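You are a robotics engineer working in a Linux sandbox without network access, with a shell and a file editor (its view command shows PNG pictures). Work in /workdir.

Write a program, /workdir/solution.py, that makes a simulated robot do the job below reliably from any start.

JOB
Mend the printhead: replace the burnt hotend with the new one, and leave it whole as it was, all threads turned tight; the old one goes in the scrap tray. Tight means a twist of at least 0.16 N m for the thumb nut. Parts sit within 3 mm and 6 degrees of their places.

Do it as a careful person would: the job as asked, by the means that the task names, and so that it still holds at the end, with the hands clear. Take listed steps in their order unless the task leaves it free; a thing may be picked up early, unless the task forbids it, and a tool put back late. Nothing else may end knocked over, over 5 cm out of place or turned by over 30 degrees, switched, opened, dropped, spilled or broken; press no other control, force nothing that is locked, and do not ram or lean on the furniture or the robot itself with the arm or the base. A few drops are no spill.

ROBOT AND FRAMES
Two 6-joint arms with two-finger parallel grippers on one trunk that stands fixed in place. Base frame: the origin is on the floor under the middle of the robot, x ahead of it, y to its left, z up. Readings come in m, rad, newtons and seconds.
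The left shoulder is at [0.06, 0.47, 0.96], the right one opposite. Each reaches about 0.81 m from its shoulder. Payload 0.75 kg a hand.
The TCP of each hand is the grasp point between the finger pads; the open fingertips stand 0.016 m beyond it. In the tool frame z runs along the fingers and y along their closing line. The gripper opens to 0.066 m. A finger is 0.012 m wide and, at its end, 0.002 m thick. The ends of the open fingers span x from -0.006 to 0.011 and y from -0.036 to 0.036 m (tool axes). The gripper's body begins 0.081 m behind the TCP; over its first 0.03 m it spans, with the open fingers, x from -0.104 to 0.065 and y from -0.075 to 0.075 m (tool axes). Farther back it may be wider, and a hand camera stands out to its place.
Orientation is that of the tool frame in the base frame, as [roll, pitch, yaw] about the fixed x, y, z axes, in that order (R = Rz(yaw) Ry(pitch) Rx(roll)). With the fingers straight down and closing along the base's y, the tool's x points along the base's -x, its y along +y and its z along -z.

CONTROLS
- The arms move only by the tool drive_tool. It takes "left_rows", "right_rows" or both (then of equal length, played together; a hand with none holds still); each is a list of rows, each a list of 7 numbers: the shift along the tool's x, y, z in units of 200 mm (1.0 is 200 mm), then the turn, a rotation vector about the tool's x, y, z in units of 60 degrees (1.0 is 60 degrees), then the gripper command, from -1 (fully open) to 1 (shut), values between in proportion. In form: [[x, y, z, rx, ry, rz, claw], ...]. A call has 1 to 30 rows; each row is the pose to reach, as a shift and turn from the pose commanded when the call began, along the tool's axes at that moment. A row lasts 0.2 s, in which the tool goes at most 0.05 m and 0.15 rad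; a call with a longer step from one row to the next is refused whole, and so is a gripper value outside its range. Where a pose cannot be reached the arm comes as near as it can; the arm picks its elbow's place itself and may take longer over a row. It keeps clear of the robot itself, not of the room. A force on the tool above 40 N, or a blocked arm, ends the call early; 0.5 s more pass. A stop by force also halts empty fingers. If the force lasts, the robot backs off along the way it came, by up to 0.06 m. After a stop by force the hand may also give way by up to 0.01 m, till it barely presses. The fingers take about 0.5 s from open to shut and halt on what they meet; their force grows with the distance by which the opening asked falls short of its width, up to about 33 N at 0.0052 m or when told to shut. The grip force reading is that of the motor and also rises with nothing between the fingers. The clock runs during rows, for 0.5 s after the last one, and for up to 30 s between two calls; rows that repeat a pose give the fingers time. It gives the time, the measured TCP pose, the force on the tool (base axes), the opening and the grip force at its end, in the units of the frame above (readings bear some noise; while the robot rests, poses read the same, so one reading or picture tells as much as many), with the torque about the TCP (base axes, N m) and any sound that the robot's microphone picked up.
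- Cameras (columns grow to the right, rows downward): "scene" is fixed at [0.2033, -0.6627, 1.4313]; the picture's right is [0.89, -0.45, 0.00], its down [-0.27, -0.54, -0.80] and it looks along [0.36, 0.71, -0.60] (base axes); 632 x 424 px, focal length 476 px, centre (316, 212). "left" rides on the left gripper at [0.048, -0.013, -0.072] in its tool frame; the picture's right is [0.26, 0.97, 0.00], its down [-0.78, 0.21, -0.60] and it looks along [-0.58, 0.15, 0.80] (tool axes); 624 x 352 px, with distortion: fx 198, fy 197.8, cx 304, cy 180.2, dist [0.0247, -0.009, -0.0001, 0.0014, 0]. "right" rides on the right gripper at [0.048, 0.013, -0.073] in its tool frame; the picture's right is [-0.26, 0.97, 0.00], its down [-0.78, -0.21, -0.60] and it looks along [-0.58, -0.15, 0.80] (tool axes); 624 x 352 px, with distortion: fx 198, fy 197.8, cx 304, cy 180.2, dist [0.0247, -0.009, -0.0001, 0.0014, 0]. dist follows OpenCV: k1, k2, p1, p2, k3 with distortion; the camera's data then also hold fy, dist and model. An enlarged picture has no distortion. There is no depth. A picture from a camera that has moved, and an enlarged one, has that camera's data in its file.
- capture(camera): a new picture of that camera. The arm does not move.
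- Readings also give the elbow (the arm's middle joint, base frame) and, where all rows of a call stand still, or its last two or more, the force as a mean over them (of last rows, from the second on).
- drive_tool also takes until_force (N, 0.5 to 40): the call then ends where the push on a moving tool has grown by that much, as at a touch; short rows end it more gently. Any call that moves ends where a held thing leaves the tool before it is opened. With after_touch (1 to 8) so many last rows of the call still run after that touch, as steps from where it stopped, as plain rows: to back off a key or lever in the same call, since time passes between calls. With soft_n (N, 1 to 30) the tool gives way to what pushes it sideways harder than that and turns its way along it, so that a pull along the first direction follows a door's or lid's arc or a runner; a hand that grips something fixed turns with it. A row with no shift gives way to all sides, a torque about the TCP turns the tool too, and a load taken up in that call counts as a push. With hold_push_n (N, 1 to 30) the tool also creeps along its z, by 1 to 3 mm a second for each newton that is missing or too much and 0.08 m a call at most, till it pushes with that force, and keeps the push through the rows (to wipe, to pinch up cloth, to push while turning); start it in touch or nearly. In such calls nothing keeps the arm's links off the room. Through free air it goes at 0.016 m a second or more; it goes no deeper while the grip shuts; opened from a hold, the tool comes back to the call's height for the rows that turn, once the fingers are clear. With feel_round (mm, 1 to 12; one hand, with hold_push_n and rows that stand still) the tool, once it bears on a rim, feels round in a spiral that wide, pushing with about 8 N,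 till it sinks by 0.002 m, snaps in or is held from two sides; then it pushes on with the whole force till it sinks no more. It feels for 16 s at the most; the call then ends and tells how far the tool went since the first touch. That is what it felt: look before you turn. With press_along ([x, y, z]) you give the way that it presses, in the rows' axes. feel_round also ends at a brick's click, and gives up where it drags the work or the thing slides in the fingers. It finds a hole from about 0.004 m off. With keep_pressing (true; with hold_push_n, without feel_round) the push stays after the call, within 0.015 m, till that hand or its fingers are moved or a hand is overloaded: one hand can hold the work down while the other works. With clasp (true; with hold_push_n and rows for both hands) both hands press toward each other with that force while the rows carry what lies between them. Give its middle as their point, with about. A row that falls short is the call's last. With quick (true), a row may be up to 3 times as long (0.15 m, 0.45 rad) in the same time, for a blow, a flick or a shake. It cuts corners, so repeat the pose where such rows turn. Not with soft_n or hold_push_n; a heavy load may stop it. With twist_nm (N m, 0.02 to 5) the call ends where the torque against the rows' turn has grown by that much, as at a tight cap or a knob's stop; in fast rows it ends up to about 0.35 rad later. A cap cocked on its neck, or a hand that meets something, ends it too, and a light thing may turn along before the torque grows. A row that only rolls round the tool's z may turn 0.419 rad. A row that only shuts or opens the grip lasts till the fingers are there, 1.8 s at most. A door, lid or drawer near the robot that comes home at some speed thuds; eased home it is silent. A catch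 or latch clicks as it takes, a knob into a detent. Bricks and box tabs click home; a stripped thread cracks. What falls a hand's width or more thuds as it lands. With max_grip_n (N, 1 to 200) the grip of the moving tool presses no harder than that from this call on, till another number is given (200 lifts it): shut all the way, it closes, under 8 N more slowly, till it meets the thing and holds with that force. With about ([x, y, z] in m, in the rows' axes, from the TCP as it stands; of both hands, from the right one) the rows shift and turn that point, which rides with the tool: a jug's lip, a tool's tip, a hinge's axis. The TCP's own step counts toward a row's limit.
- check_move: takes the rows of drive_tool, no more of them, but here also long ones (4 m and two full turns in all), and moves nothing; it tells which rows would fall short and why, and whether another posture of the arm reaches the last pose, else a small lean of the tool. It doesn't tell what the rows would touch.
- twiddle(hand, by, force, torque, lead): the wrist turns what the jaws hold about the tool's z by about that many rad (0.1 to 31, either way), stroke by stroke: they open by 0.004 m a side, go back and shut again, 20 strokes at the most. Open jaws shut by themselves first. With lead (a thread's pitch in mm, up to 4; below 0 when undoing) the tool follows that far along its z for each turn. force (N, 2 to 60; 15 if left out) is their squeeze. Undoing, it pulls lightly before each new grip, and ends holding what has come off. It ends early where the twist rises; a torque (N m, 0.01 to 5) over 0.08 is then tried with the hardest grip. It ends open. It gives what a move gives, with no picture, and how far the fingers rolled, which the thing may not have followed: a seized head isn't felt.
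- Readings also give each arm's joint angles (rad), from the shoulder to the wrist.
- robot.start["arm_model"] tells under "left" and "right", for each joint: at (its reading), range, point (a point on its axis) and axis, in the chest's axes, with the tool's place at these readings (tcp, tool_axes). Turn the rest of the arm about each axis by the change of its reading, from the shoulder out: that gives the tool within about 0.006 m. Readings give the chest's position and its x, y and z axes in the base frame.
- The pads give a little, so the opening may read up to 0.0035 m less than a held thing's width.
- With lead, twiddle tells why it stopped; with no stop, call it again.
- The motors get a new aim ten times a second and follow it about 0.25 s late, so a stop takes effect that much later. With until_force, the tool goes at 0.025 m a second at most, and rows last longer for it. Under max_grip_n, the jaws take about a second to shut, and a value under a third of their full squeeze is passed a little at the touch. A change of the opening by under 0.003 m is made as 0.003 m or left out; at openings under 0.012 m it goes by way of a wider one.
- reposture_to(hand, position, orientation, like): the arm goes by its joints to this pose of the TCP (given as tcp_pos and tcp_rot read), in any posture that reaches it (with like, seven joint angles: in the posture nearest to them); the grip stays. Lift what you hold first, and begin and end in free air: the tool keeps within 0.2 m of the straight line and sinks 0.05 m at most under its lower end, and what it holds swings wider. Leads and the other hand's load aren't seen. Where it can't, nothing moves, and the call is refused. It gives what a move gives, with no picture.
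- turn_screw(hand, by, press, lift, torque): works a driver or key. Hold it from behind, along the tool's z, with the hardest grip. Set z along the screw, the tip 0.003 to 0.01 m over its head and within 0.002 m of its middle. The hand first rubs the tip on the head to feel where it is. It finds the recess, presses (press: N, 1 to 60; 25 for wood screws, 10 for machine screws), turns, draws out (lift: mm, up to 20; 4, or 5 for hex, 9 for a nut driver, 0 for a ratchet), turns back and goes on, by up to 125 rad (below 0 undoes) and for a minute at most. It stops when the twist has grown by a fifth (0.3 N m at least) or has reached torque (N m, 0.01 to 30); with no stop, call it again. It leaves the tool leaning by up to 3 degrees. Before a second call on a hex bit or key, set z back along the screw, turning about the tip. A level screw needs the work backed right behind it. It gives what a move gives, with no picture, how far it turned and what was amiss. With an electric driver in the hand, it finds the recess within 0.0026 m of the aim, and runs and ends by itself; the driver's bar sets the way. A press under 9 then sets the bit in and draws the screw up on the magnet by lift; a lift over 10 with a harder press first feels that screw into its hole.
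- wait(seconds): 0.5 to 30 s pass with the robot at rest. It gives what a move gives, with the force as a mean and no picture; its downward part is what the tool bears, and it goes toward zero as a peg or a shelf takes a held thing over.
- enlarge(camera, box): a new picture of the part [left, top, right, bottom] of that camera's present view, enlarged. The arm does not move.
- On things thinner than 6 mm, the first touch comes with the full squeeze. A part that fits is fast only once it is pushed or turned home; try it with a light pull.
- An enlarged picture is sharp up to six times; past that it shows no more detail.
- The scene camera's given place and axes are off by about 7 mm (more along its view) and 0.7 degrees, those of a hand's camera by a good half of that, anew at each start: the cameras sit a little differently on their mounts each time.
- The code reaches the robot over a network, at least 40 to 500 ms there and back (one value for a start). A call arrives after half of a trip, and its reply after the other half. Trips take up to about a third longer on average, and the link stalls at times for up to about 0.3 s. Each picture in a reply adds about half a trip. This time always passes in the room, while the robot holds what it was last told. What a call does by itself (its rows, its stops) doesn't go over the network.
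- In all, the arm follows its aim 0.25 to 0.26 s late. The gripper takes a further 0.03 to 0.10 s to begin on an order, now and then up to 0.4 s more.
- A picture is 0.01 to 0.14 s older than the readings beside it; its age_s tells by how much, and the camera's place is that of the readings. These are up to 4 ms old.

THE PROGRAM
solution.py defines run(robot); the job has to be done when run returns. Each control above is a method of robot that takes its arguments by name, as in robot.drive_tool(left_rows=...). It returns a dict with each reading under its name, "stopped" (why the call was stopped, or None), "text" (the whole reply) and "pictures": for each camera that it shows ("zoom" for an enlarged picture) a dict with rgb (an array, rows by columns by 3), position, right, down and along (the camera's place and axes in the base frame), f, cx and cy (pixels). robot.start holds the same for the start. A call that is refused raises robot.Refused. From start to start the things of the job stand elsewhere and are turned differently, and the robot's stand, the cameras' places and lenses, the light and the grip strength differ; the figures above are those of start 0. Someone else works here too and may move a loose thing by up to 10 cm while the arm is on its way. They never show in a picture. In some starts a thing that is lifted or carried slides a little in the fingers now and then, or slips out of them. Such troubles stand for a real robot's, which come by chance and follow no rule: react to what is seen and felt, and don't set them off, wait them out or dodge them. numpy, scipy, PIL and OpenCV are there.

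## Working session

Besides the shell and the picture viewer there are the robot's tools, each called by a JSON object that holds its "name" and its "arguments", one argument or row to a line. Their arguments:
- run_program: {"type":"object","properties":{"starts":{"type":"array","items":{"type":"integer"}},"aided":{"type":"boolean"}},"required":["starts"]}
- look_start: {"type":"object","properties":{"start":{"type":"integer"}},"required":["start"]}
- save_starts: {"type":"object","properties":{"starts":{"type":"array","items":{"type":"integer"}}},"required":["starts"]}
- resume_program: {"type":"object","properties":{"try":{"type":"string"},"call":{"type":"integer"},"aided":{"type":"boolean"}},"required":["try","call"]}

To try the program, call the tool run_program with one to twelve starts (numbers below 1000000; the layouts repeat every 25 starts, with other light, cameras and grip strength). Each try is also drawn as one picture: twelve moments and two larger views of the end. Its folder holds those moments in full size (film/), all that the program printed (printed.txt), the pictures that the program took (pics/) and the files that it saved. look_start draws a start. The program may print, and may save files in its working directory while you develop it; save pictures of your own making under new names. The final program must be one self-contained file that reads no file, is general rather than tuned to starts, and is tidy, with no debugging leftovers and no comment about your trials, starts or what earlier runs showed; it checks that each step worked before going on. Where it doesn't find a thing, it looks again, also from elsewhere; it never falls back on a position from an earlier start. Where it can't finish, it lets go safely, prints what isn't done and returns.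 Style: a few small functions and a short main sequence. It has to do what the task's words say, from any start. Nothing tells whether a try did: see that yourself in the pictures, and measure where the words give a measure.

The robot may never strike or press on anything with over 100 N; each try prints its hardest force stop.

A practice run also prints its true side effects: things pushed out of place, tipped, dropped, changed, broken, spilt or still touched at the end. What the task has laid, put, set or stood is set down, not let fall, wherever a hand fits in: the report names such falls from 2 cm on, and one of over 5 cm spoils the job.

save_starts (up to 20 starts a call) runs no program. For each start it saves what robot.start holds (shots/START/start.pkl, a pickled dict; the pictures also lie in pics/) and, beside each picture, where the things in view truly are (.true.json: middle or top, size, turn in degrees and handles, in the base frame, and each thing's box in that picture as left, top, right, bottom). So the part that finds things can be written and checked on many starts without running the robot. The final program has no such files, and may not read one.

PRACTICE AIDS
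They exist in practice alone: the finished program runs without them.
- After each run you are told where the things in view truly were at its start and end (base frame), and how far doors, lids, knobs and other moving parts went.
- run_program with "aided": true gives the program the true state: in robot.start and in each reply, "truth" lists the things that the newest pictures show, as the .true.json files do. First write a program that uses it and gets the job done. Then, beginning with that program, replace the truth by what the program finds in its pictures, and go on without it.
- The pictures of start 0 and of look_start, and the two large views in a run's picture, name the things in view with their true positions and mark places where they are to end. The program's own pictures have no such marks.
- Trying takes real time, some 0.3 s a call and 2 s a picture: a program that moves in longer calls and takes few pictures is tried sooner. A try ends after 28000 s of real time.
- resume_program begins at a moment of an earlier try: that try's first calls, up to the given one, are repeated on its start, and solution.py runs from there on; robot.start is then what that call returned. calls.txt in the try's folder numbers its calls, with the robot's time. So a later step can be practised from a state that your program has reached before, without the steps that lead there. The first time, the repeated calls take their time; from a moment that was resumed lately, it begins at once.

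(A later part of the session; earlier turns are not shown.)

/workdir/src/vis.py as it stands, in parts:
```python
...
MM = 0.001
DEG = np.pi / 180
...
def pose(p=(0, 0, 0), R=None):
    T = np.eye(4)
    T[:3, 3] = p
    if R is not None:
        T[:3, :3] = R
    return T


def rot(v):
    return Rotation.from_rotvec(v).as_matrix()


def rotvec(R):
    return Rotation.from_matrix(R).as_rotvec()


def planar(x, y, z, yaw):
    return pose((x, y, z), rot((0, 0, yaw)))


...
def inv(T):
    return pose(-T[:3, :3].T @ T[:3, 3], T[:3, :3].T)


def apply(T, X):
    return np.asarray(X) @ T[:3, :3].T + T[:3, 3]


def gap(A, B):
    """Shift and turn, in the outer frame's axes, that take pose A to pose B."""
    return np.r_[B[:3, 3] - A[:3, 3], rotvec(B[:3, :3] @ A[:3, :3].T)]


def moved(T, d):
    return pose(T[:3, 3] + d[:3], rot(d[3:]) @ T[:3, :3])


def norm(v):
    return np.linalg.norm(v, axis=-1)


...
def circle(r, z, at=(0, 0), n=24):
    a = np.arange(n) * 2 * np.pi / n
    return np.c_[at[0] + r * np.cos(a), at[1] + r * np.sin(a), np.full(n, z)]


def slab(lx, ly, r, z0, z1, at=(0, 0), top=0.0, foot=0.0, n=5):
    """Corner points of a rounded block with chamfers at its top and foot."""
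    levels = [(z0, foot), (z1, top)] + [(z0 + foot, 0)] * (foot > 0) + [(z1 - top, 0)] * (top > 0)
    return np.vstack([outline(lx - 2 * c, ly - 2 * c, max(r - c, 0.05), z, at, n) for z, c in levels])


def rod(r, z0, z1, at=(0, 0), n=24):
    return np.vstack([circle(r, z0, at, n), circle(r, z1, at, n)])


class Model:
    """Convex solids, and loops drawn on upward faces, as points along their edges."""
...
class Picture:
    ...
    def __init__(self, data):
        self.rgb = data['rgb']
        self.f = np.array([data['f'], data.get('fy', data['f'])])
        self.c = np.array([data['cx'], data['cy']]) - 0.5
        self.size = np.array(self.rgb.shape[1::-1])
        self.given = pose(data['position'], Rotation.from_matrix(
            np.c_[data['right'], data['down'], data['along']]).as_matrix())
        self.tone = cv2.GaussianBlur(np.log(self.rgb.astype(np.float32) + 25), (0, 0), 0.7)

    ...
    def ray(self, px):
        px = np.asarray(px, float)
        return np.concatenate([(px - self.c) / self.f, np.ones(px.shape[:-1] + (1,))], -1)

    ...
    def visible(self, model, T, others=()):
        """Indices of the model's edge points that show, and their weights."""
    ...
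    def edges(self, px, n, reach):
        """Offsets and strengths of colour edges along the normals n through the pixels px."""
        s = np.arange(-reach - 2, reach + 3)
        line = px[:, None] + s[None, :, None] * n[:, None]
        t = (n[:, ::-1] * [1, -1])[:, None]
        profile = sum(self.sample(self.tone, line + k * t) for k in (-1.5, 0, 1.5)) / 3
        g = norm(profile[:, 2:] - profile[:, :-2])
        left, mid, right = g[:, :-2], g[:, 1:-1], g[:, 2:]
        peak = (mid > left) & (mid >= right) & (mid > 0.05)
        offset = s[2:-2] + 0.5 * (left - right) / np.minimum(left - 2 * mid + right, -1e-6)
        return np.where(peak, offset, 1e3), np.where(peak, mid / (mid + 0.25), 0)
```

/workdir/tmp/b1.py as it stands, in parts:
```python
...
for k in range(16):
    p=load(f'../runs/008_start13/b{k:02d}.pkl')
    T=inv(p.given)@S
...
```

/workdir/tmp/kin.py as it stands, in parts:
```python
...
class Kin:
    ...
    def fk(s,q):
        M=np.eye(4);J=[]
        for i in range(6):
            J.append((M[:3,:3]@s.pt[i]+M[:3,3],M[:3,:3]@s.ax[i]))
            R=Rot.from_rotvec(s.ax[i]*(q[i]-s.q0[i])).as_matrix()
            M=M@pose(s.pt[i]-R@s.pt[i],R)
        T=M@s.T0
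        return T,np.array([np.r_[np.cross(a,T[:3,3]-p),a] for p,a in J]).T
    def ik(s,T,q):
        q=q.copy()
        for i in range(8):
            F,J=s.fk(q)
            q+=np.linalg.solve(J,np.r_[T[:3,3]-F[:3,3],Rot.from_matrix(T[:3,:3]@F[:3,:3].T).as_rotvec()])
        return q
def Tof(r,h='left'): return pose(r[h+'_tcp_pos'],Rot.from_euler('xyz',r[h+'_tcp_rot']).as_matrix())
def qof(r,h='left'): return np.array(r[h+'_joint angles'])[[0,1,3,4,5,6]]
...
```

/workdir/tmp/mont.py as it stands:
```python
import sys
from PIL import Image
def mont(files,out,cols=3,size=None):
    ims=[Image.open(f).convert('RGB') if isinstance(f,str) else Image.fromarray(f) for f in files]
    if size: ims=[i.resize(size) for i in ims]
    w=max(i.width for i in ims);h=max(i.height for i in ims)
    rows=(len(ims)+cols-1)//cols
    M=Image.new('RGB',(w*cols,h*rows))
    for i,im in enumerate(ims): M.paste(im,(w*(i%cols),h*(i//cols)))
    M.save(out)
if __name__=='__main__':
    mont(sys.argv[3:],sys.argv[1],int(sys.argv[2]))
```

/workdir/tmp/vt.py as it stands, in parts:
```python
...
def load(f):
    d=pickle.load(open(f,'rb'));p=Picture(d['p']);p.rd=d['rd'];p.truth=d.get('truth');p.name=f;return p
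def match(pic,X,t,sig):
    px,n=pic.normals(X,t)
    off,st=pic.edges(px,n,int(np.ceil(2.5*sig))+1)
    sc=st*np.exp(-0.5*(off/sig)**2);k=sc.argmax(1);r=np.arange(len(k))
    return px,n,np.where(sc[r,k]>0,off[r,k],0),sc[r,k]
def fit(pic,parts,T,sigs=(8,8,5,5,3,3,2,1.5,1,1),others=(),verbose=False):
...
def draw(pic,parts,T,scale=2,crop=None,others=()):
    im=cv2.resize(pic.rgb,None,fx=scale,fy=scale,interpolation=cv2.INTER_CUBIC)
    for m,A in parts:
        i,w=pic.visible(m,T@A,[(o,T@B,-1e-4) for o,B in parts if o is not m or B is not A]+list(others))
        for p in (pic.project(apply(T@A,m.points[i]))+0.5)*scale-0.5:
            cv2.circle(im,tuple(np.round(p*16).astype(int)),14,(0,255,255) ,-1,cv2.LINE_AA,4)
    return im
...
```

View /workdir/tmp/a.png

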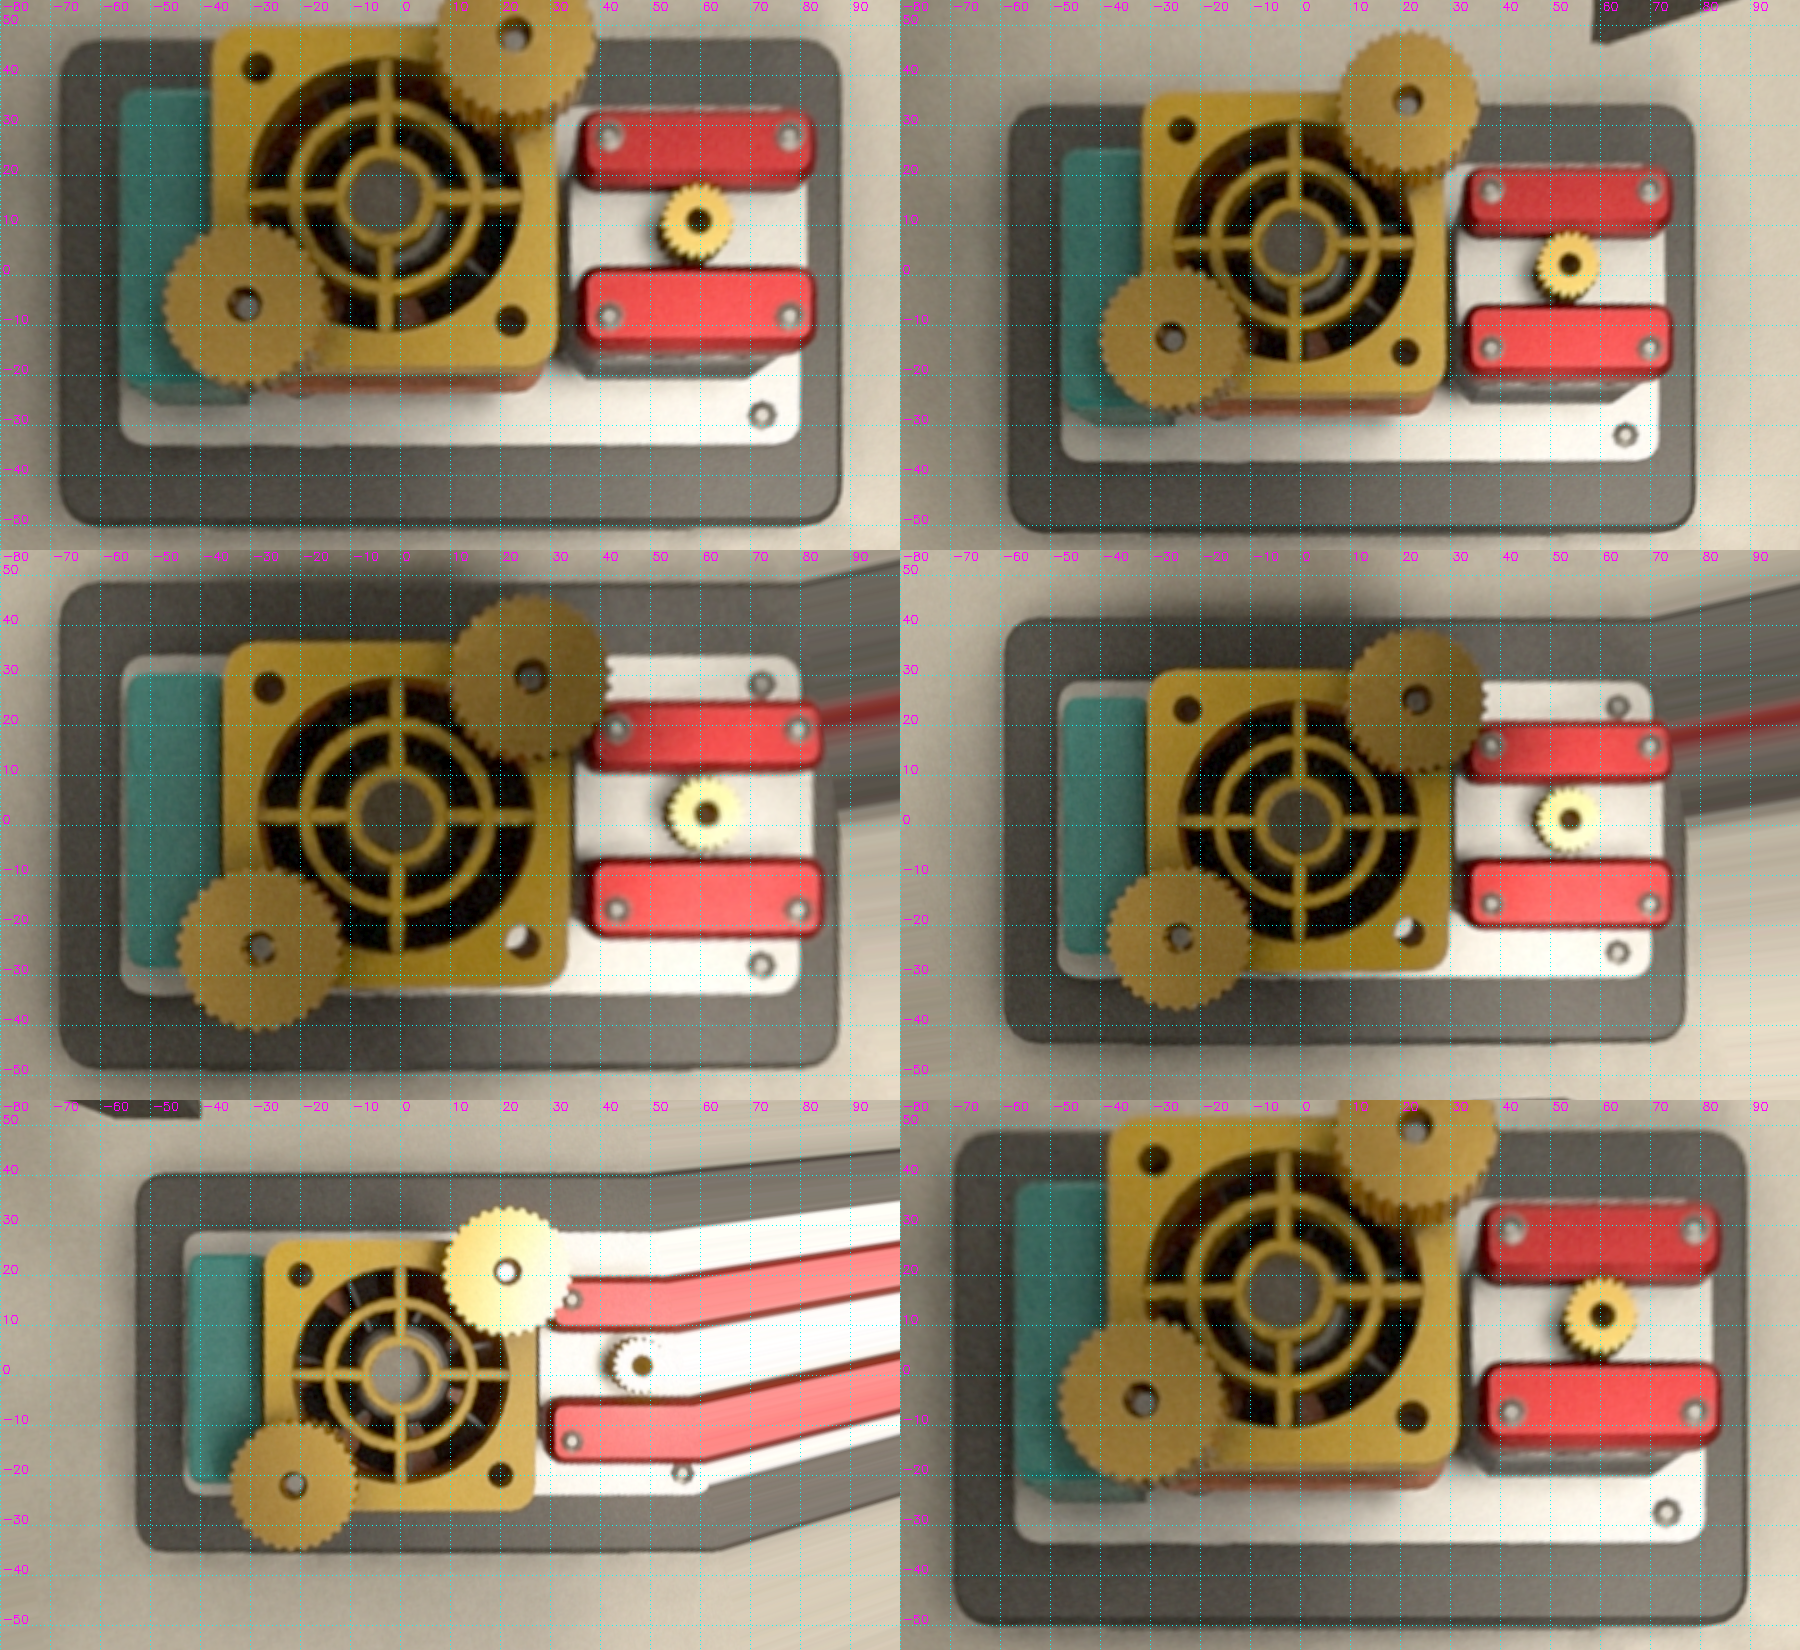

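```bash
cd /workdir/tmp; cat > ba.py <<'E'
from vt import *
I=np.eye(4)
def corners(sp): return np.vstack([*sp[0],*sp[1]])*MM
def bundle(spec,P,free,views,sigs=(3,2,2,1.5,1.5,1,1,1),prior=0.3):
    """views: list of dict(pic, groups=[dict(parts=[(name,A)],T)], others=[])"""
    for sig in sigs:
        sp=spec(P);M={k:Model(*v) for k,v in sp.items()}
        dC={k:[] for k in sp}
        for f in free:
            Q=dict(P);Q[f]+=0.01;sq=spec(Q)
            for k in sp: dC[k].append((corners(sq[k])-corners(sp[k]))/0.01)
        dC={k:np.array(v) for k,v in dC.items()}
        Hs=np.eye(len(free))*prior;bs=np.zeros(len(free));keep=[];sup=np.zeros((2,len(free)));rs=[]
        for v in views:
            pic=v['pic']
            allp=[(M[n],g['T']@A) for g in v['groups'] for n,A in g['parts']]
            c=0
            for g in v['groups']:
                T=g['T'];Js,Jp,Ws,Os=[],[],[],[]
                for nme,A in g['parts']:
                    m=M[nme];TA=T@A
                    i,w=pic.visible(m,TA,[(o,B,-1e-4) for j,(o,B) in enumerate(allp) if j!=c]+v.get('others',[]));c+=1
                    if not len(i): continue
                    X=apply(TA,m.points[i]);px,n,off,sc=match(pic,X,m.tangent[i]@TA[:3,:3].T,sig*max(1,pic.f[0]/600))
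                    gr=np.c_[n*pic.f,-np.sum(n*(px-pic.c),1)]/X[:,2:]
                    a,b,t=m.ends;dP=dC[nme][:,a[i]]*(1-t[i])+dC[nme][:,b[i]]*t[i]
                    jp=np.einsum('fij,ij->if',dP,gr@TA[:3,:3])
                    Jp.append(jp);Js.append(np.c_[gr,np.cross(X-T[:3,3],gr)]);Ws.append(w*sc);Os.append(off)
                    on=(np.abs(jp)>0.3);sup+=[w@on,(w*(sc>0.15))@on]
                if not Js: continue
                J,Jp,W,o=np.vstack(Js),np.vstack(Jp),np.concatenate(Ws),np.concatenate(Os)
                A_=np.linalg.inv(J.T@(J*W[:,None])+np.diag([1e4]*3+[10]*3)*g.get('stiff',1));B=J.T@(Jp*W[:,None]);b=J.T@(W*o)
                Hs+=Jp.T@(Jp*W[:,None])-B.T@A_@B;bs+=Jp.T@(W*o)-B.T@A_@b
                keep.append((g,A_,B,b));rs.append(np.sqrt((W*o*o).sum()/W.sum()))
        dp=np.clip(np.linalg.solve(Hs,bs),-1,1)
        for f,d in zip(free,dp): P[f]+=d
        for g,A_,B,b in keep: g['T']=moved(g['T'],A_@(b-B@dp))
    sd=np.sqrt(np.diag(np.linalg.inv(Hs)))
    print('rms',np.mean(rs).round(3),' '.join(f'{f}={P[f]:.2f}({sup[1,k]/(sup[0,k]+1e-9):.1f})' for k,f in enumerate(free)))
    return {k:Model(*v) for k,v in spec(P).items()}
E
cat > spec.py <<'E'
from vis import *
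H=[(20,20),(-20,20),(-20,-20),(20,-20)]
P0=dict(bx=160,by=100,bu=10,br=10,bz0=3,bz1=15,bc=2, px=136,py=68,pu=12,pr=4,pz=20,
 ax=42,ay=14,au=53,av=15,ar=4,az0=45,az1=53,ac=1.2, su=16,sv=16,sr=2.7,sz=54,
 gl=54,gr=5,gz0=67,gz1=75,gh=2.5,gp=20,gb=21.5,g1=15.7,g2=13.7,g3=7.7,g4=5.7,gzr=75,
 cl=54,cr=5,cz0=44,cz1=52,cc=0.8,cf=0.3, fl=50,fr=5,
 nr=11.8,nz0=78,nz1=88,nh=2.4,np=20,
 dx=18,dy=52,du=-39,dr=3,dz0=43,dz1=51,dc=1.5,lx=18,ly=12,lv=20,
 ml=42,mu=52,mc=5,mz=45)
def spec(P):
    p=type('p',(),P)
    hs=lambda d:[(d*a/20,d*b/20) for a,b in H]
    return dict(
     stand=([slab(p.bx,p.by,p.br,p.bz0,p.bz1,(p.bu,0),top=p.bc),slab(p.px,p.py,p.pr,p.bz1,p.pz,(p.pu,0)),
             slab(p.ml,p.ml,p.mc,p.pz,p.mz,(p.mu,0),n=2)]+
            [slab(p.ax,p.ay,p.ar,p.az0,p.az1,(p.au,s*p.av),top=p.ac,n=3) for s in(1,-1)],
            [circle(p.sr,p.sz,(p.au+a*p.su,b*p.sv),10) for a in(1,-1) for b in (1,-1)]),
     guard=([slab(p.gl,p.gl,p.gr,p.gz0,p.gz1)],[circle(p.gh,p.gz1,h,12) for h in hs(p.gp)]+[circle(p.gb,p.gz1,n=48)]+[circle(r,p.gzr+0.001,n=n) for r,n in((p.g1,40),(p.g2,40),(p.g3,24),(p.g4,24))]),
     clamp=([slab(p.cl,p.cl,p.cr,p.cz0,p.cz1,top=p.cc,foot=p.cf)],[]),
     fan=([slab(p.fl,p.fl,p.fr,p.cz1,p.gz0)],[]),
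     nuts=([rod(p.nr,p.nz0,p.nz1,h) for h in hs(p.np)[::2]],[circle(p.nh,p.nz1,h,12) for h in hs(p.np)[::2]]),
     duct=([slab(p.dx,p.dy,p.dr,p.dz0,p.dz1,(p.du,0),top=p.dc,n=3)]+[slab(p.lx,p.ly,0.06,p.pz,p.dz0,(p.du,s*p.lv),n=2) for s in(1,-1)],[]))
E
cat > b2.py <<'E'
from ba import *
from spec import *
P=dict(P0);res=pickle.load(open('T13.pkl','rb'))
S=planar(0.503,0.301,0.74,-np.pi/2)
M={k:Model(*v) for k,v in spec(P).items()};names=list(M)
views=[]
E0=None
for k in range(16):
    p=load(f'../runs/008_start13/b{k:02d}.pkl')
    if k==0: E0=gap(p.given,S@inv(res[0]))
    T=inv(moved(p.given,E0))@S
    hsv=cv2.cvtColor(p.rgb,cv2.COLOR_RGB2HSV);m=(hsv[...,0]>14)&(hsv[...,0]<28)&(hsv[...,1]>170)
    m=cv2.morphologyEx(m.astype(np.uint8),cv2.MORPH_CLOSE,np.ones((15,15)));n,l,s,c=cv2.connectedComponentsWithStats(m);c=c[1+s[1:,4].argmax()]
    a=apply(T,[0,0,0.076]);b=p.ray(c);ax=np.cross(a/norm(a),b/norm(b));T2=pose(R=rot(ax))@T
    c=[fit(p,[(M[n],I) for n in names],t,sigs=(8,8,8,5,5,5,3,3,3,2,2,1.5,1,1)) for t in (T,T2,res[k])]
    T,q=max(c,key=lambda x:x[1])
    views.append(dict(pic=p,groups=[dict(parts=[(n,I) for n in names],T=T)]))
free=[k for k in P if k not in('gl','gz1','cf','bz0')]
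M=bundle(spec,P,free,views,sigs=(3,3,2,2,1.5))
views+=[dict(pic=load(v['pic'].name.replace('/b','/c')),groups=[dict(v['groups'][0])]) for v in views]
M=bundle(spec,P,free,views,sigs=(2,1.5,1.5,1,1,1,0.8,0.8))
for v in views[:16]:
    d=gap(v['pic'].given,S@inv(v['groups'][0]['T']));print(d[:3]*1000,d[3:]/DEG)
pickle.dump((P,[(v['pic'].name,v['groups'][0]['T']) for v in views]),open('ba13.pkl','wb'))
mont([draw(views[k]['pic'],[(M[n],I) for n in names],views[k]['groups'][0]['T'],1.5) for k in (1,14,16+1,16+9,16+7,16+14)],'a.png',2)
E
time python3 b2.py
```

```text
Traceback (most recent call last):
  File "/workdir/tmp/b2.py", line 19, in <module>
    M=bundle(spec,P,free,views,sigs=(3,3,2,2,1.5))
  File "/workdir/tmp/ba.py", line 7, in bundle
    sp=spec(P);M={k:Model(*v) for k,v in sp.items()}
  File "/workdir/tmp/spec.py", line 14, in spec
    stand=([slab(p.bx,p.by,p.br,p.bz0,p.bz1,(p.bu,0),top=p.bc),slab(p.px,p.py,p.pr,p.bz1,p.pz,(p.pu,0)),
            ~~~~^^^^^^^^^^^^^^^^^^^^^^^^^^^^^^^^^^^^^^^^^^^^^^
  File "/workdir/src/vis.py", line 75, in slab
    levels = [(z0, foot), (z1, top)] + [(z0 + foot, 0)] * (foot > 0) + [(z1 - top, 0)] * (top > 0)
                                                                       ~~~~~~~~~~~~~~~~^~~~~~~~~~~
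TypeError: can't multiply sequence by non-int of type 'numpy.bool'

real	0m10.263s
user	0m10.667s
sys	0m0.076s
```

View /workdir/tmp/a.png

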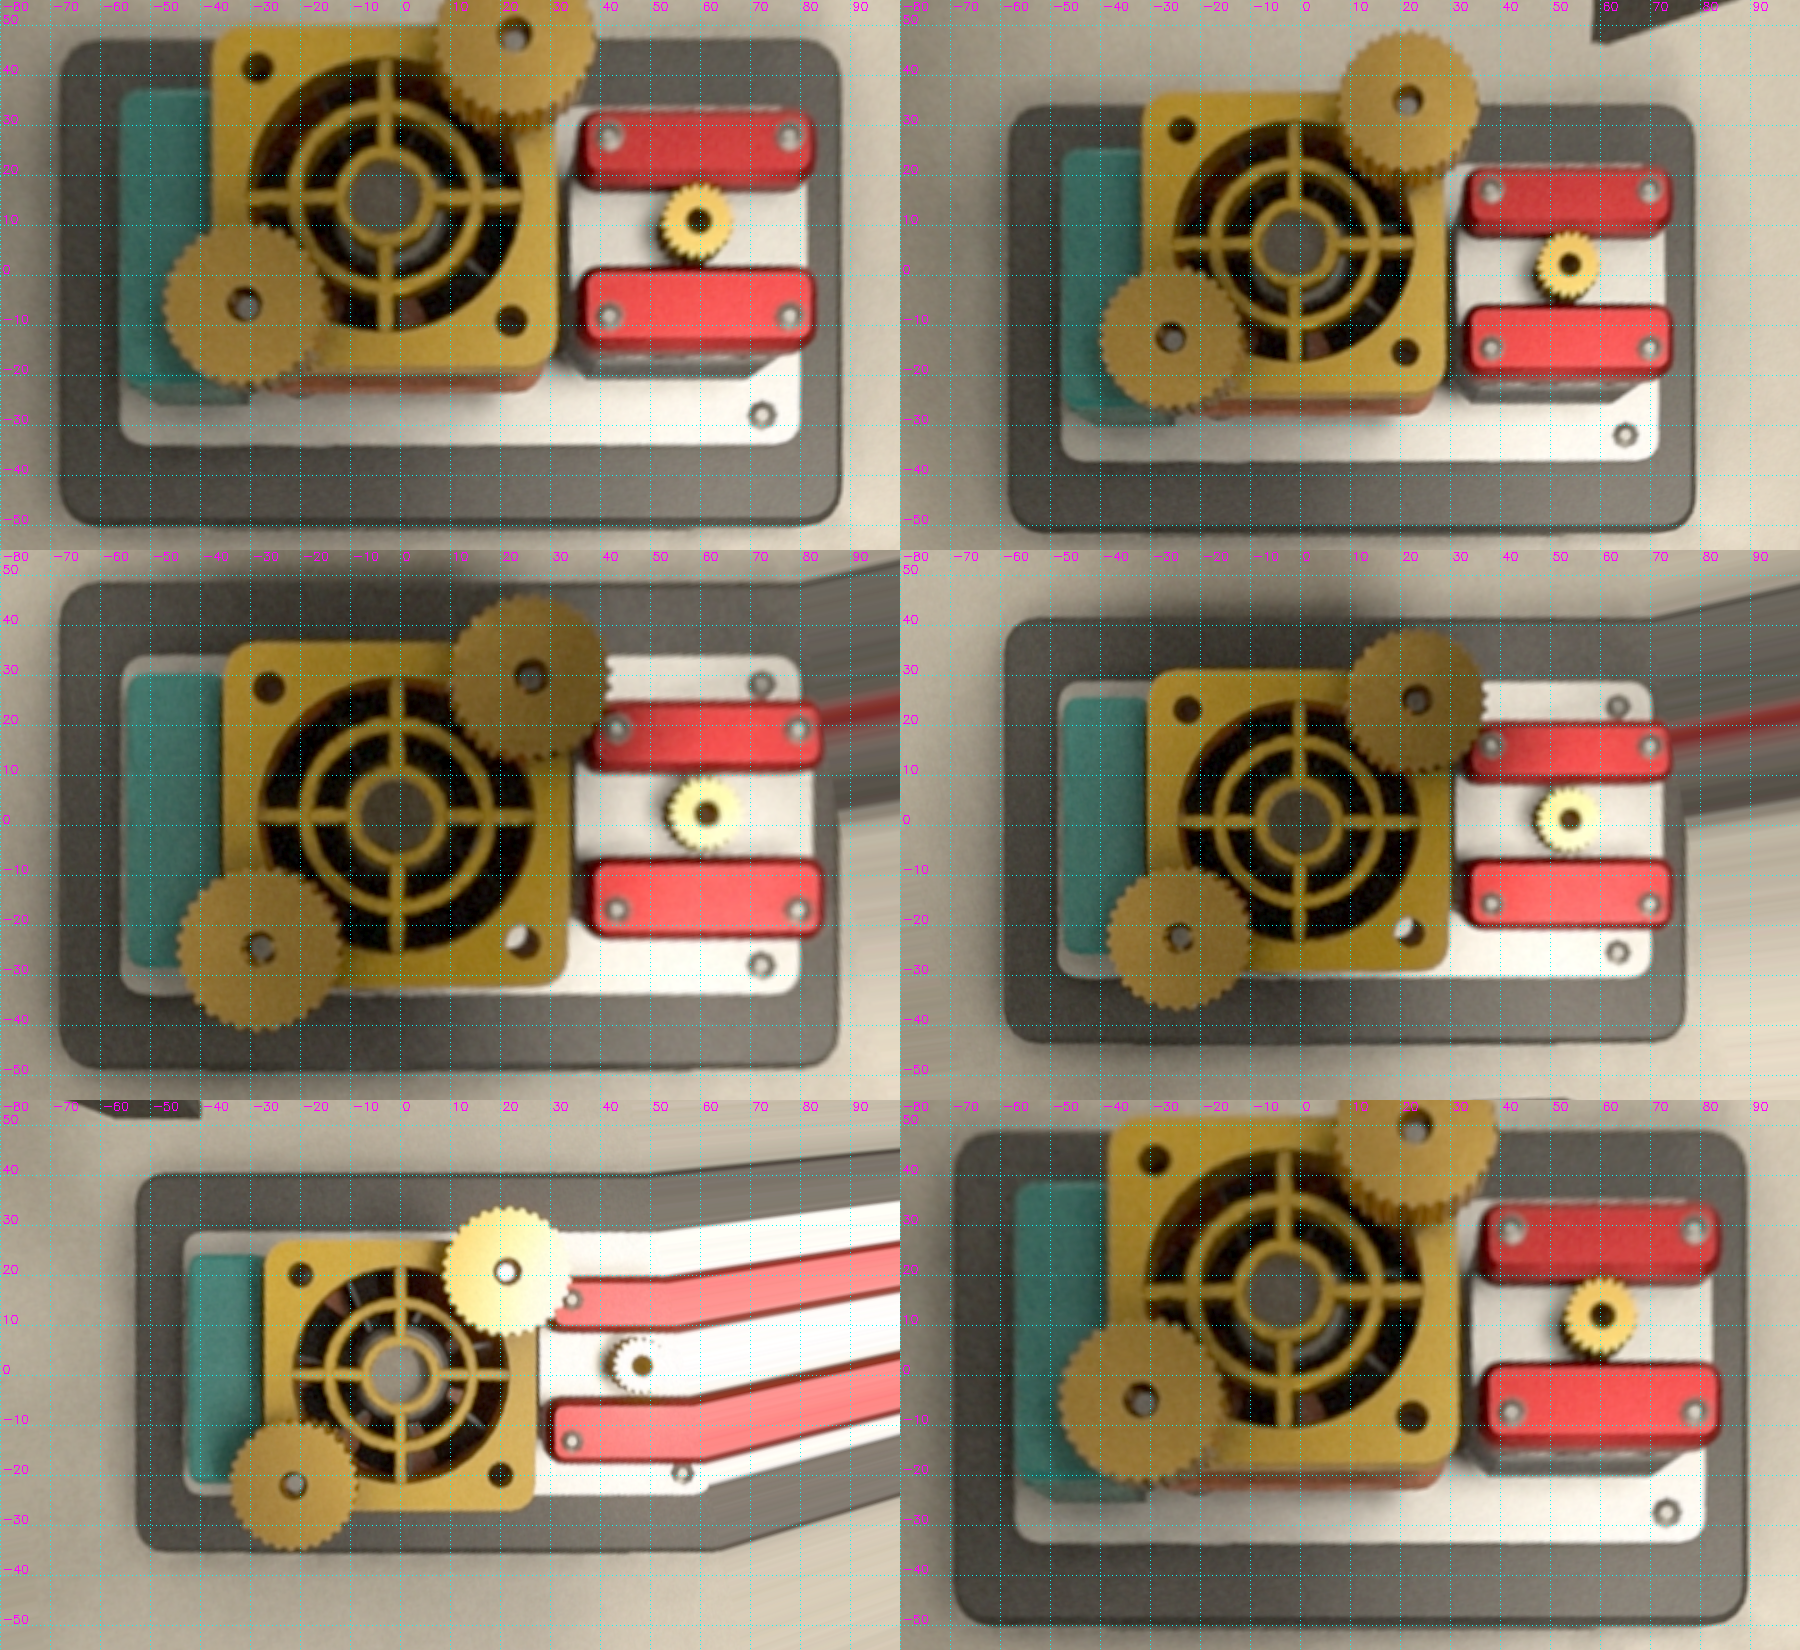

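```bash
cd /workdir; python3 - <<'E'
s=open('src/vis.py').read()
s=s.replace("[(z0 + foot, 0)] * (foot > 0) + [(z1 - top, 0)] * (top > 0)","[(z, 0) for z, c in [(z0 + foot, foot), (z1 - top, top)] if c]")
s=s.replace("cv2.GaussianBlur(np.log(self.rgb.astype(np.float32) + 25), (0, 0), 0.7)","cv2.GaussianBlur(self.rgb.astype(np.float32), (0, 0), 0.7)")
s=s.replace("""        peak = (mid > left) & (mid >= right) & (mid > 0.05)
""","""        contrast = mid / (profile[:, 2:-2].mean(2) + 30)
        peak = (mid > left) & (mid >= right) & (contrast > 0.05)
""").replace("np.where(peak, mid / (mid + 0.25), 0)","np.where(peak, contrast / (contrast + 0.25), 0)")
open('src/vis.py','w').write(s)
E
cd tmp; time python3 b2.py
```

```text
rms 0.645 bx=159.52(0.9) by=99.72(0.9) bu=10.16(0.9) br=8.31(0.9) bz1=17.01(1.0) bc=3.17(1.0) px=135.47(1.0) py=67.55(1.0) pu=12.07(1.0) pr=5.29(1.0) pz=19.81(1.0) ax=41.52(0.9) ay=12.59(0.9) au=52.99(0.9) av=14.47(0.9) ar=3.68(0.9) az0=46.54(0.9) az1=56.82(0.8) ac=2.71(0.8) su=16.32(0.0) sv=16.13(0.0) sr=2.43(0.0) sz=54.59(0.0) gr=5.24(0.9) gz0=66.84(1.0) gh=2.52(0.8) gp=19.91(0.8) gb=21.64(0.9) g1=15.41(0.0) g2=13.50(0.0) g3=7.86(0.0) g4=5.92(0.0) gzr=74.52(0.0) cl=53.79(0.9) cr=4.83(0.9) cz0=43.69(0.9) cz1=52.32(1.0) cc=0.15(1.0) fl=50.10(1.0) fr=5.55(0.9) nr=11.80(0.8) nz0=77.99(0.8) nz1=87.87(0.8) nh=2.66(0.8) np=19.89(0.8) dx=18.49(0.8) dy=51.87(0.9) du=-38.67(0.9) dr=2.54(0.9) dz0=44.07(0.8) dz1=51.12(0.9) dc=1.73(0.9) lx=17.98(0.9) ly=12.06(0.9) lv=19.71(0.9) ml=41.99(0.9) mu=52.82(0.9) mc=5.07(1.0) mz=46.38(0.9)
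rms 0.473 bx=159.62(0.9) by=99.93(0.9) bu=9.95(0.9) br=8.20(0.8) bz1=18.90(0.9) bc=4.96(0.9) px=135.66(0.9) py=67.48(0.9) pu=11.88(0.9) pr=5.06(0.9) pz=19.84(0.9) ax=41.69(0.8) ay=12.64(0.7) au=52.89(0.7) av=14.54(0.7) ar=3.71(0.7) az0=46.50(0.7) az1=56.25(0.7) ac=2.05(0.7) su=16.32(0.0) sv=16.13(0.0) sr=2.43(0.0) sz=54.59(0.0) gr=5.17(0.8) gz0=66.87(0.9) gh=2.65(0.8) gp=19.95(0.8) gb=21.78(0.8) g1=15.41(0.0) g2=13.50(0.0) g3=7.86(0.0) g4=5.92(0.0) gzr=74.52(0.0) cl=53.86(0.8) cr=4.90(0.8) cz0=43.74(0.8) cz1=52.17(0.9) cc=-0.01(0.9) fl=49.82(0.8) fr=5.09(0.8) nr=11.87(0.7) nz0=78.00(0.7) nz1=87.87(0.7) nh=2.75(0.8) np=19.94(0.7) dx=18.10(0.7) dy=51.81(0.8) du=-38.87(0.7) dr=2.60(0.8) dz0=44.08(0.7) dz1=51.11(0.8) dc=1.39(0.8) lx=18.09(0.8) ly=12.24(0.8) lv=19.72(0.8) ml=41.99(0.8) mu=52.86(0.8) mc=5.14(0.9) mz=46.34(0.8)
[-4.334  2.092  5.293] [ 2.508  0.524 -3.704]
[-6.328  4.419 -0.409] [ 3.648 -0.59  -3.505]
[-1.334  7.263  3.008] [ 2.367  0.066 -4.179]
[  5.106 -13.454  20.506] [ 6.596  0.127 -4.049]
[4.959 5.55  7.231] [ 2.079  0.322 -3.705]
[4.208 3.168 9.504] [ 2.362  0.493 -3.291]
[  9.38  -18.214  10.764] [ 5.664  0.788 -3.65 ]
[ 0.425 -7.578 13.923] [ 3.728 -1.945 -3.785]
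[-0.449  4.229  8.147] [ 2.1    0.453 -3.403]
[-5.063 -3.265  0.278] [ 3.531  0.31  -3.063]
[-1.238  3.67   3.294] [ 1.457  0.895 -2.497]
[-1.108 -8.013  2.617] [ 2.429  0.737 -3.687]
[-1.816 -7.509  4.113] [ 2.031  0.444 -4.097]
[ 4.82  -8.269  3.059] [ 2.015  0.934 -2.976]
[-2.222  3.14  -1.338] [ 4.017 -1.721 -2.683]
[-3.847 -0.809 -1.882] [ 4.073 -0.87  -2.676]
real	0m20.639s
user	0m26.560s
sys	0m0.224s
```

```bash
cd /workdir/tmp; sed -i 's/circle(p.sr,p.sz,/circle(p.sr,p.az1,/; s/p.gzr+0.001/p.gz1/; s/,top=p.cc,foot=p.cf//' spec.py; cat > b3.py <<'E'
from ba import *
from spec import *
P,vs=pickle.load(open('ba13.pkl','rb'))
P.update(bz1=17,bc=3,az1=56,ac=2)
S=planar(0.503,0.301,0.74,-np.pi/2)
M={k:Model(*v) for k,v in spec(P).items()};names=list(M)
views=[];G=pose((0,0,0.075))
for nme,T in vs[:16]:
    p=load(nme);c=[]
    for a in (-3,0,3):
        for b in (-3,0,3):
            c.append(fit(p,[(M[n],I) for n in names],T@G@pose(R=rot((a*DEG,b*DEG,0)))@inv(G),sigs=(4,4,3,3,2,2,1.5,1,1)))
    T,q=max(c,key=lambda x:x[1]);print(np.round([x[1] for x in c],2))
    views.append(dict(pic=p,groups=[dict(parts=[(n,I) for n in names],T=T)]))
free=[k for k in P if k not in('gl','gz1','cf','bz0','cc','sz','gzr','bz1')]
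M=bundle(spec,P,free,views,sigs=(2,2,1.5))
views+=[dict(pic=load(v['pic'].name.replace('/b','/c')),groups=[dict(v['groups'][0])]) for v in views]
M=bundle(spec,P,free,views,sigs=(2,1.5,1.5,1,1,1,0.8,0.8))
for v in views[:16]:
    d=gap(v['pic'].given,S@inv(v['groups'][0]['T']));print(d[:3]*1000,d[3:]/DEG)
pickle.dump((P,[(v['pic'].name,v['groups'][0]['T']) for v in views]),open('ba13b.pkl','wb'))
mont([draw(views[k]['pic'],[(M[n],I) for n in names],views[k]['groups'][0]['T'],1.5) for k in (3,14,16+1,16+9)],'a.png',2)
E
time python3 b3.py
```

```text
[0.96 0.95 0.95 0.96 0.95 0.95 0.96 0.96 0.96]
[0.93 0.93 0.92 0.93 0.93 0.93 0.9  0.9  0.89]
[0.95 0.94 0.95 0.94 0.94 0.94 0.94 0.94 0.94]
[0.61 0.64 0.62 0.63 0.64 0.61 0.63 0.65 0.62]
[0.93 0.93 0.93 0.93 0.93 0.93 0.93 0.93 0.93]
[0.97 0.97 0.92 0.97 0.97 0.92 0.97 0.97 0.92]
[0.66 0.7  0.73 0.68 0.72 0.72 0.68 0.7  0.72]
[0.96 0.96 0.96 0.96 0.96 0.73 0.96 0.86 0.74]
[0.97 0.97 0.89 0.97 0.97 0.89 0.97 0.97 0.89]
[0.93 0.93 0.92 0.93 0.93 0.93 0.94 0.93 0.93]
[0.66 0.64 0.64 0.65 0.64 0.64 0.66 0.64 0.64]
[0.97 0.97 0.97 0.97 0.97 0.97 0.97 0.97 0.97]
[0.96 0.96 0.96 0.96 0.96 0.96 0.96 0.96 0.96]
[0.95 0.95 0.95 0.95 0.95 0.95 0.95 0.95 0.94]
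[0.88 0.89 0.88 0.88 0.88 0.89 0.87 0.88 0.88]
[0.86 0.88 0.88 0.86 0.88 0.86 0.86 0.85 0.85]
rms 0.653 bx=159.67(0.9) by=99.88(1.0) bu=10.16(0.9) br=8.35(0.9) bc=2.93(1.0) px=135.57(1.0) py=67.50(1.0) pu=12.02(1.0) pr=5.22(0.9) pz=20.11(1.0) ax=41.50(0.9) ay=12.53(0.9) au=52.91(0.9) av=14.51(0.9) ar=3.52(0.9) az0=47.04(0.9) az1=56.63(0.8) ac=2.10(0.8) su=16.51(0.9) sv=16.29(0.9) sr=2.76(0.9) gr=5.16(0.9) gz0=67.10(1.0) gh=2.50(0.9) gp=19.93(0.9) gb=21.67(0.9) g1=15.32(0.9) g2=13.31(1.0) g3=7.92(1.0) g4=5.98(0.9) cl=53.93(0.9) cr=5.03(0.9) cz0=44.24(0.9) cz1=52.48(0.9) fl=49.90(1.0) fr=5.31(0.9) nr=11.81(0.9) nz0=78.27(0.9) nz1=88.19(0.9) nh=2.66(0.8) np=19.92(0.9) dx=17.78(0.9) dy=51.87(1.0) du=-38.94(0.9) dr=2.22(0.9) dz0=44.18(0.8) dz1=50.51(0.9) dc=0.64(0.9) lx=17.85(0.9) ly=12.31(0.9) lv=19.63(0.9) ml=41.97(0.9) mu=52.85(0.9) mc=5.08(0.9) mz=46.67(0.9)
rms 0.512 bx=159.68(0.9) by=99.98(0.9) bu=10.01(0.9) br=8.29(0.8) bc=2.97(0.9) px=135.52(0.9) py=67.38(0.9) pu=11.96(0.9) pr=4.90(0.9) pz=20.07(0.9) ax=41.70(0.7) ay=12.61(0.7) au=52.89(0.7) av=14.54(0.7) ar=3.68(0.7) az0=46.85(0.7) az1=56.36(0.7) ac=2.06(0.7) su=16.38(0.7) sv=16.42(0.7) sr=2.90(0.7) gr=5.16(0.8) gz0=66.99(0.9) gh=2.64(0.8) gp=19.95(0.8) gb=21.78(0.9) g1=15.26(0.7) g2=13.33(0.8) g3=7.83(0.8) g4=6.10(0.7) cl=53.88(0.9) cr=4.88(0.8) cz0=44.10(0.9) cz1=52.21(0.9) fl=49.77(0.9) fr=5.10(0.9) nr=11.87(0.8) nz0=78.11(0.7) nz1=87.98(0.8) nh=2.75(0.8) np=19.94(0.8) dx=17.81(0.8) dy=51.82(0.8) du=-38.92(0.8) dr=2.48(0.8) dz0=44.19(0.7) dz1=50.82(0.8) dc=0.86(0.8) lx=18.02(0.8) ly=12.42(0.9) lv=19.65(0.9) ml=41.99(0.9) mu=52.88(0.8) mc=5.13(0.9) mz=46.44(0.8)
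[-3.809  2.39   5.671] [ 2.423  0.645 -3.675]
[-6.116  4.403  0.107] [ 3.602 -0.487 -3.455]
[-1.412  7.268  3.104] [ 2.38   0.015 -4.195]
[  4.708 -13.293  20.285] [ 6.511  0.033 -4.018]
[5.005 5.523 7.333] [ 2.071  0.331 -3.705]
[4.286 3.361 9.588] [ 2.309  0.508 -3.29 ]
[  9.197 -17.922  10.619] [ 5.581  0.747 -3.659]
[8.468 1.837 5.394] [ 1.431  0.127 -3.548]
[-0.313  4.439  8.244] [ 2.041  0.479 -3.408]
[-4.822 -3.195  1.26 ] [ 3.421  0.456 -3.049]
[-1.249  0.387  0.244] [ 2.733  1.008 -2.613]
[-1.202 -7.568  2.896] [ 2.322  0.707 -3.663]
[-1.86  -7.344  4.181] [ 1.987  0.434 -4.088]
[ 4.391 -8.004  3.575] [ 1.937  0.81  -3.002]
[-2.163  3.131 -1.196] [ 3.988 -1.705 -2.669]
[-3.755 -0.424 -1.454] [ 4.011 -0.778 -2.761]
real	0m24.485s
user	0m29.962s
sys	0m0.130s
```

View /workdir/tmp/a.png

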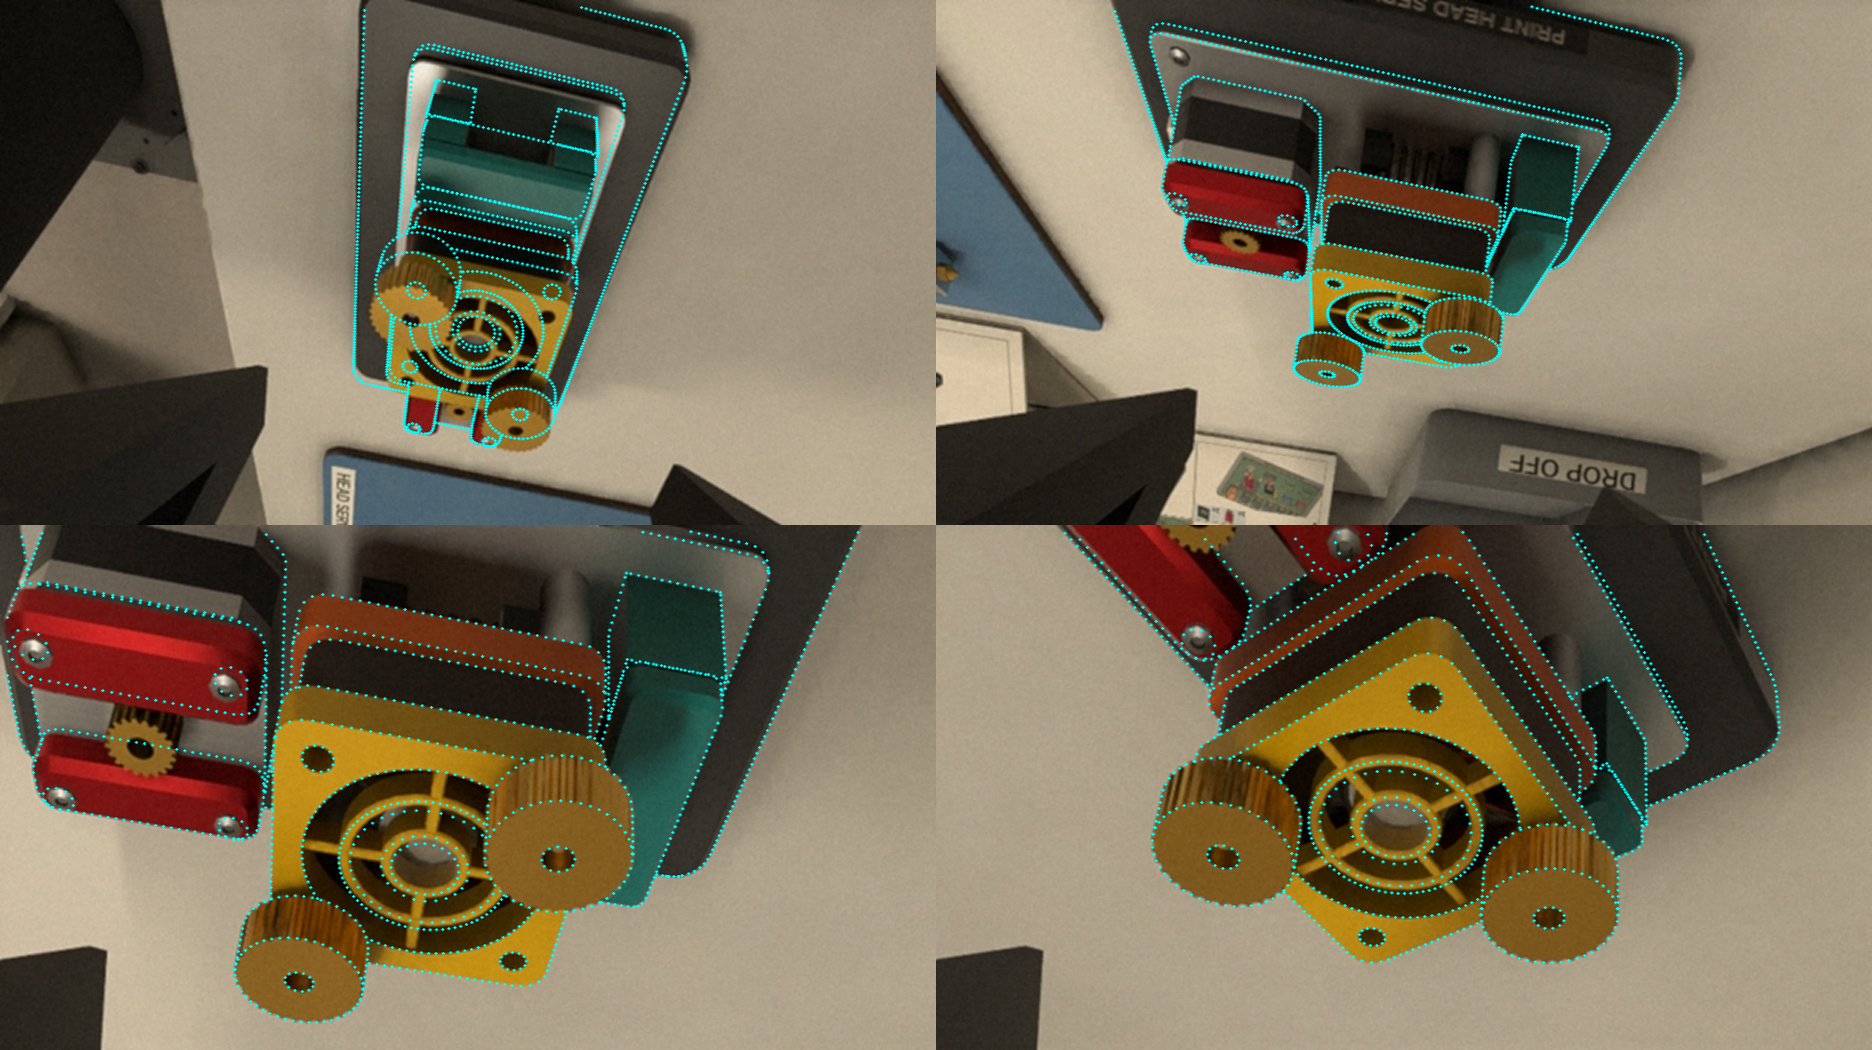

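```bash
cd /workdir/tmp; cat > k1.py <<'E'
from vt import *
from kin import Kin,Tof,qof
from scipy.optimize import least_squares
P,vs=pickle.load(open('ba13b.pkl','rb'))
st=pickle.load(open('../shots/13/start.pkl','rb'));K=Kin(st['arm_model']['left'],np.array(st['chest position']))
S=planar(0.503,0.301,0.74,-np.pi/2)
D=[]
for k,(n,T) in enumerate(vs[:16]):
    if k in(3,6,10):continue
    p=load(n);Tt=Tof(p.rd);X=inv(Tt)@p.given;D.append((K.ik(Tt,qof(p.rd)),X,T))
    if k<3:print(X[:3,3]*1000,rotvec(X[:3,:3])/DEG)
X0=D[0][1]
def res(x,mode):
    r=[]
    for q,X,T in D:
        F,J=K.fk(q);dq=x[:6].copy()
        if mode: dq+=-x[12:18]*J[2]
        C=K.fk(q+dq)[0]@moved(X0,x[6:12])
        d=gap(C@T@pose((0,0,.07)),S@pose((0,0,.07)));r.append(np.r_[d[:3]*1000,d[3:]/DEG*3])
    return np.r_[np.ravel(r),x[:6]/0.05*.3,x[6:9]/0.004*.3,x[9:12]/0.007*.3,x[12:]/0.1*.3]
for mode in(0,1):
    s=least_squares(res,np.zeros(18),args=(mode,));print(s.x[:6]/DEG,s.x[6:9]*1000,s.x[9:12]/DEG,s.x[12:]);print(s.fun[:len(D)*6].reshape(-1,6).round(1).T)
ims=[pickle.load(open(f'../shots/{s}/start.pkl','rb'))['pictures']['left']['rgb'][90:230,190:410] for s in range(6)]
mont([cv2.resize(i,None,fx=2.5,fy=2.5) for i in ims],'a.png',3)
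E
python3 k1.py
```

```text
[ 48.7517 -13.2132 -71.3368] [-31.2076 -23.9389  72.3995]
[ 49.3714 -13.0156 -72.3707] [-31.1782 -24.0051  72.409 ]
[ 49.1403 -13.2829 -71.664 ] [-31.1393 -23.8828  72.4225]
[ 0.3913  0.5427 -0.8689 -1.761   1.399  -2.8488] [ 5.4688  0.5558 -5.2919] [-0.2215 -0.084   0.0385] [0. 0. 0. 0. 0. 0.]
[[ 0.6 -0.4 -1.   0.1  0.2  0.9  1.   0.6  0.7  1.   1.8 -0.3  1.2]
 [-1.1  0.2 -0.5 -0.6 -0.2 -1.4 -1.4  0.4 -0.6 -0.8 -0.5  1.7  2.4]
 [ 0.  -0.9 -0.6 -0.4  0.4  1.8  0.4  0.6  0.4 -0.1  1.  -1.9 -0.5]
 [ 0.6  0.2  0.3  0.8  1.1  0.7  0.8  0.8  0.5  0.6  0.9  0.6  1.1]
 [ 0.9 -1.1  1.2  0.5 -0.3  0.   0.1 -0.3 -0.1  0.3 -0.3 -0.1 -1.3]
 [-0.1 -0.5  0.1  0.2 -0.3  0.4 -0.  -0.3  0.2  0.4  0.2 -0.5 -0.2]]
[ 0.4254  2.2474 -1.3596 -1.7898  1.434  -2.7544] [ 5.3813  0.7386 -6.0781] [-0.1645 -0.0963  0.0353] [ 0.     -0.0572  0.0211 -0.0495 -0.0467 -0.0004]
[[ 0.2 -0.6 -1.1 -0.2 -0.3  0.9  0.6 -0.2  0.3  0.8  1.6 -0.1  0.5]
 [-0.9  0.5 -0.2 -0.2 -0.2 -0.6 -1.1  0.1 -0.4 -0.3 -0.4  1.   2.3]
 [-0.   0.4  0.8 -0.6 -0.4  0.7 -0.5  0.4  0.1 -0.1 -0.3  0.  -0.5]
 [ 0.7  0.   0.6  0.6  0.7  0.9  0.6  0.2  0.4  0.9  0.6 -0.6 -0.2]
 [ 0.8 -1.4  0.4  0.3 -0.2 -0.3 -0.   0.1  0.   0.1 -0.  -0.5 -0.8]
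 [-0.3 -0.3 -0.2  0.  -0.5  0.2 -0.3 -0.2  0.   0.1  0.1 -0.4  0.1]]
```

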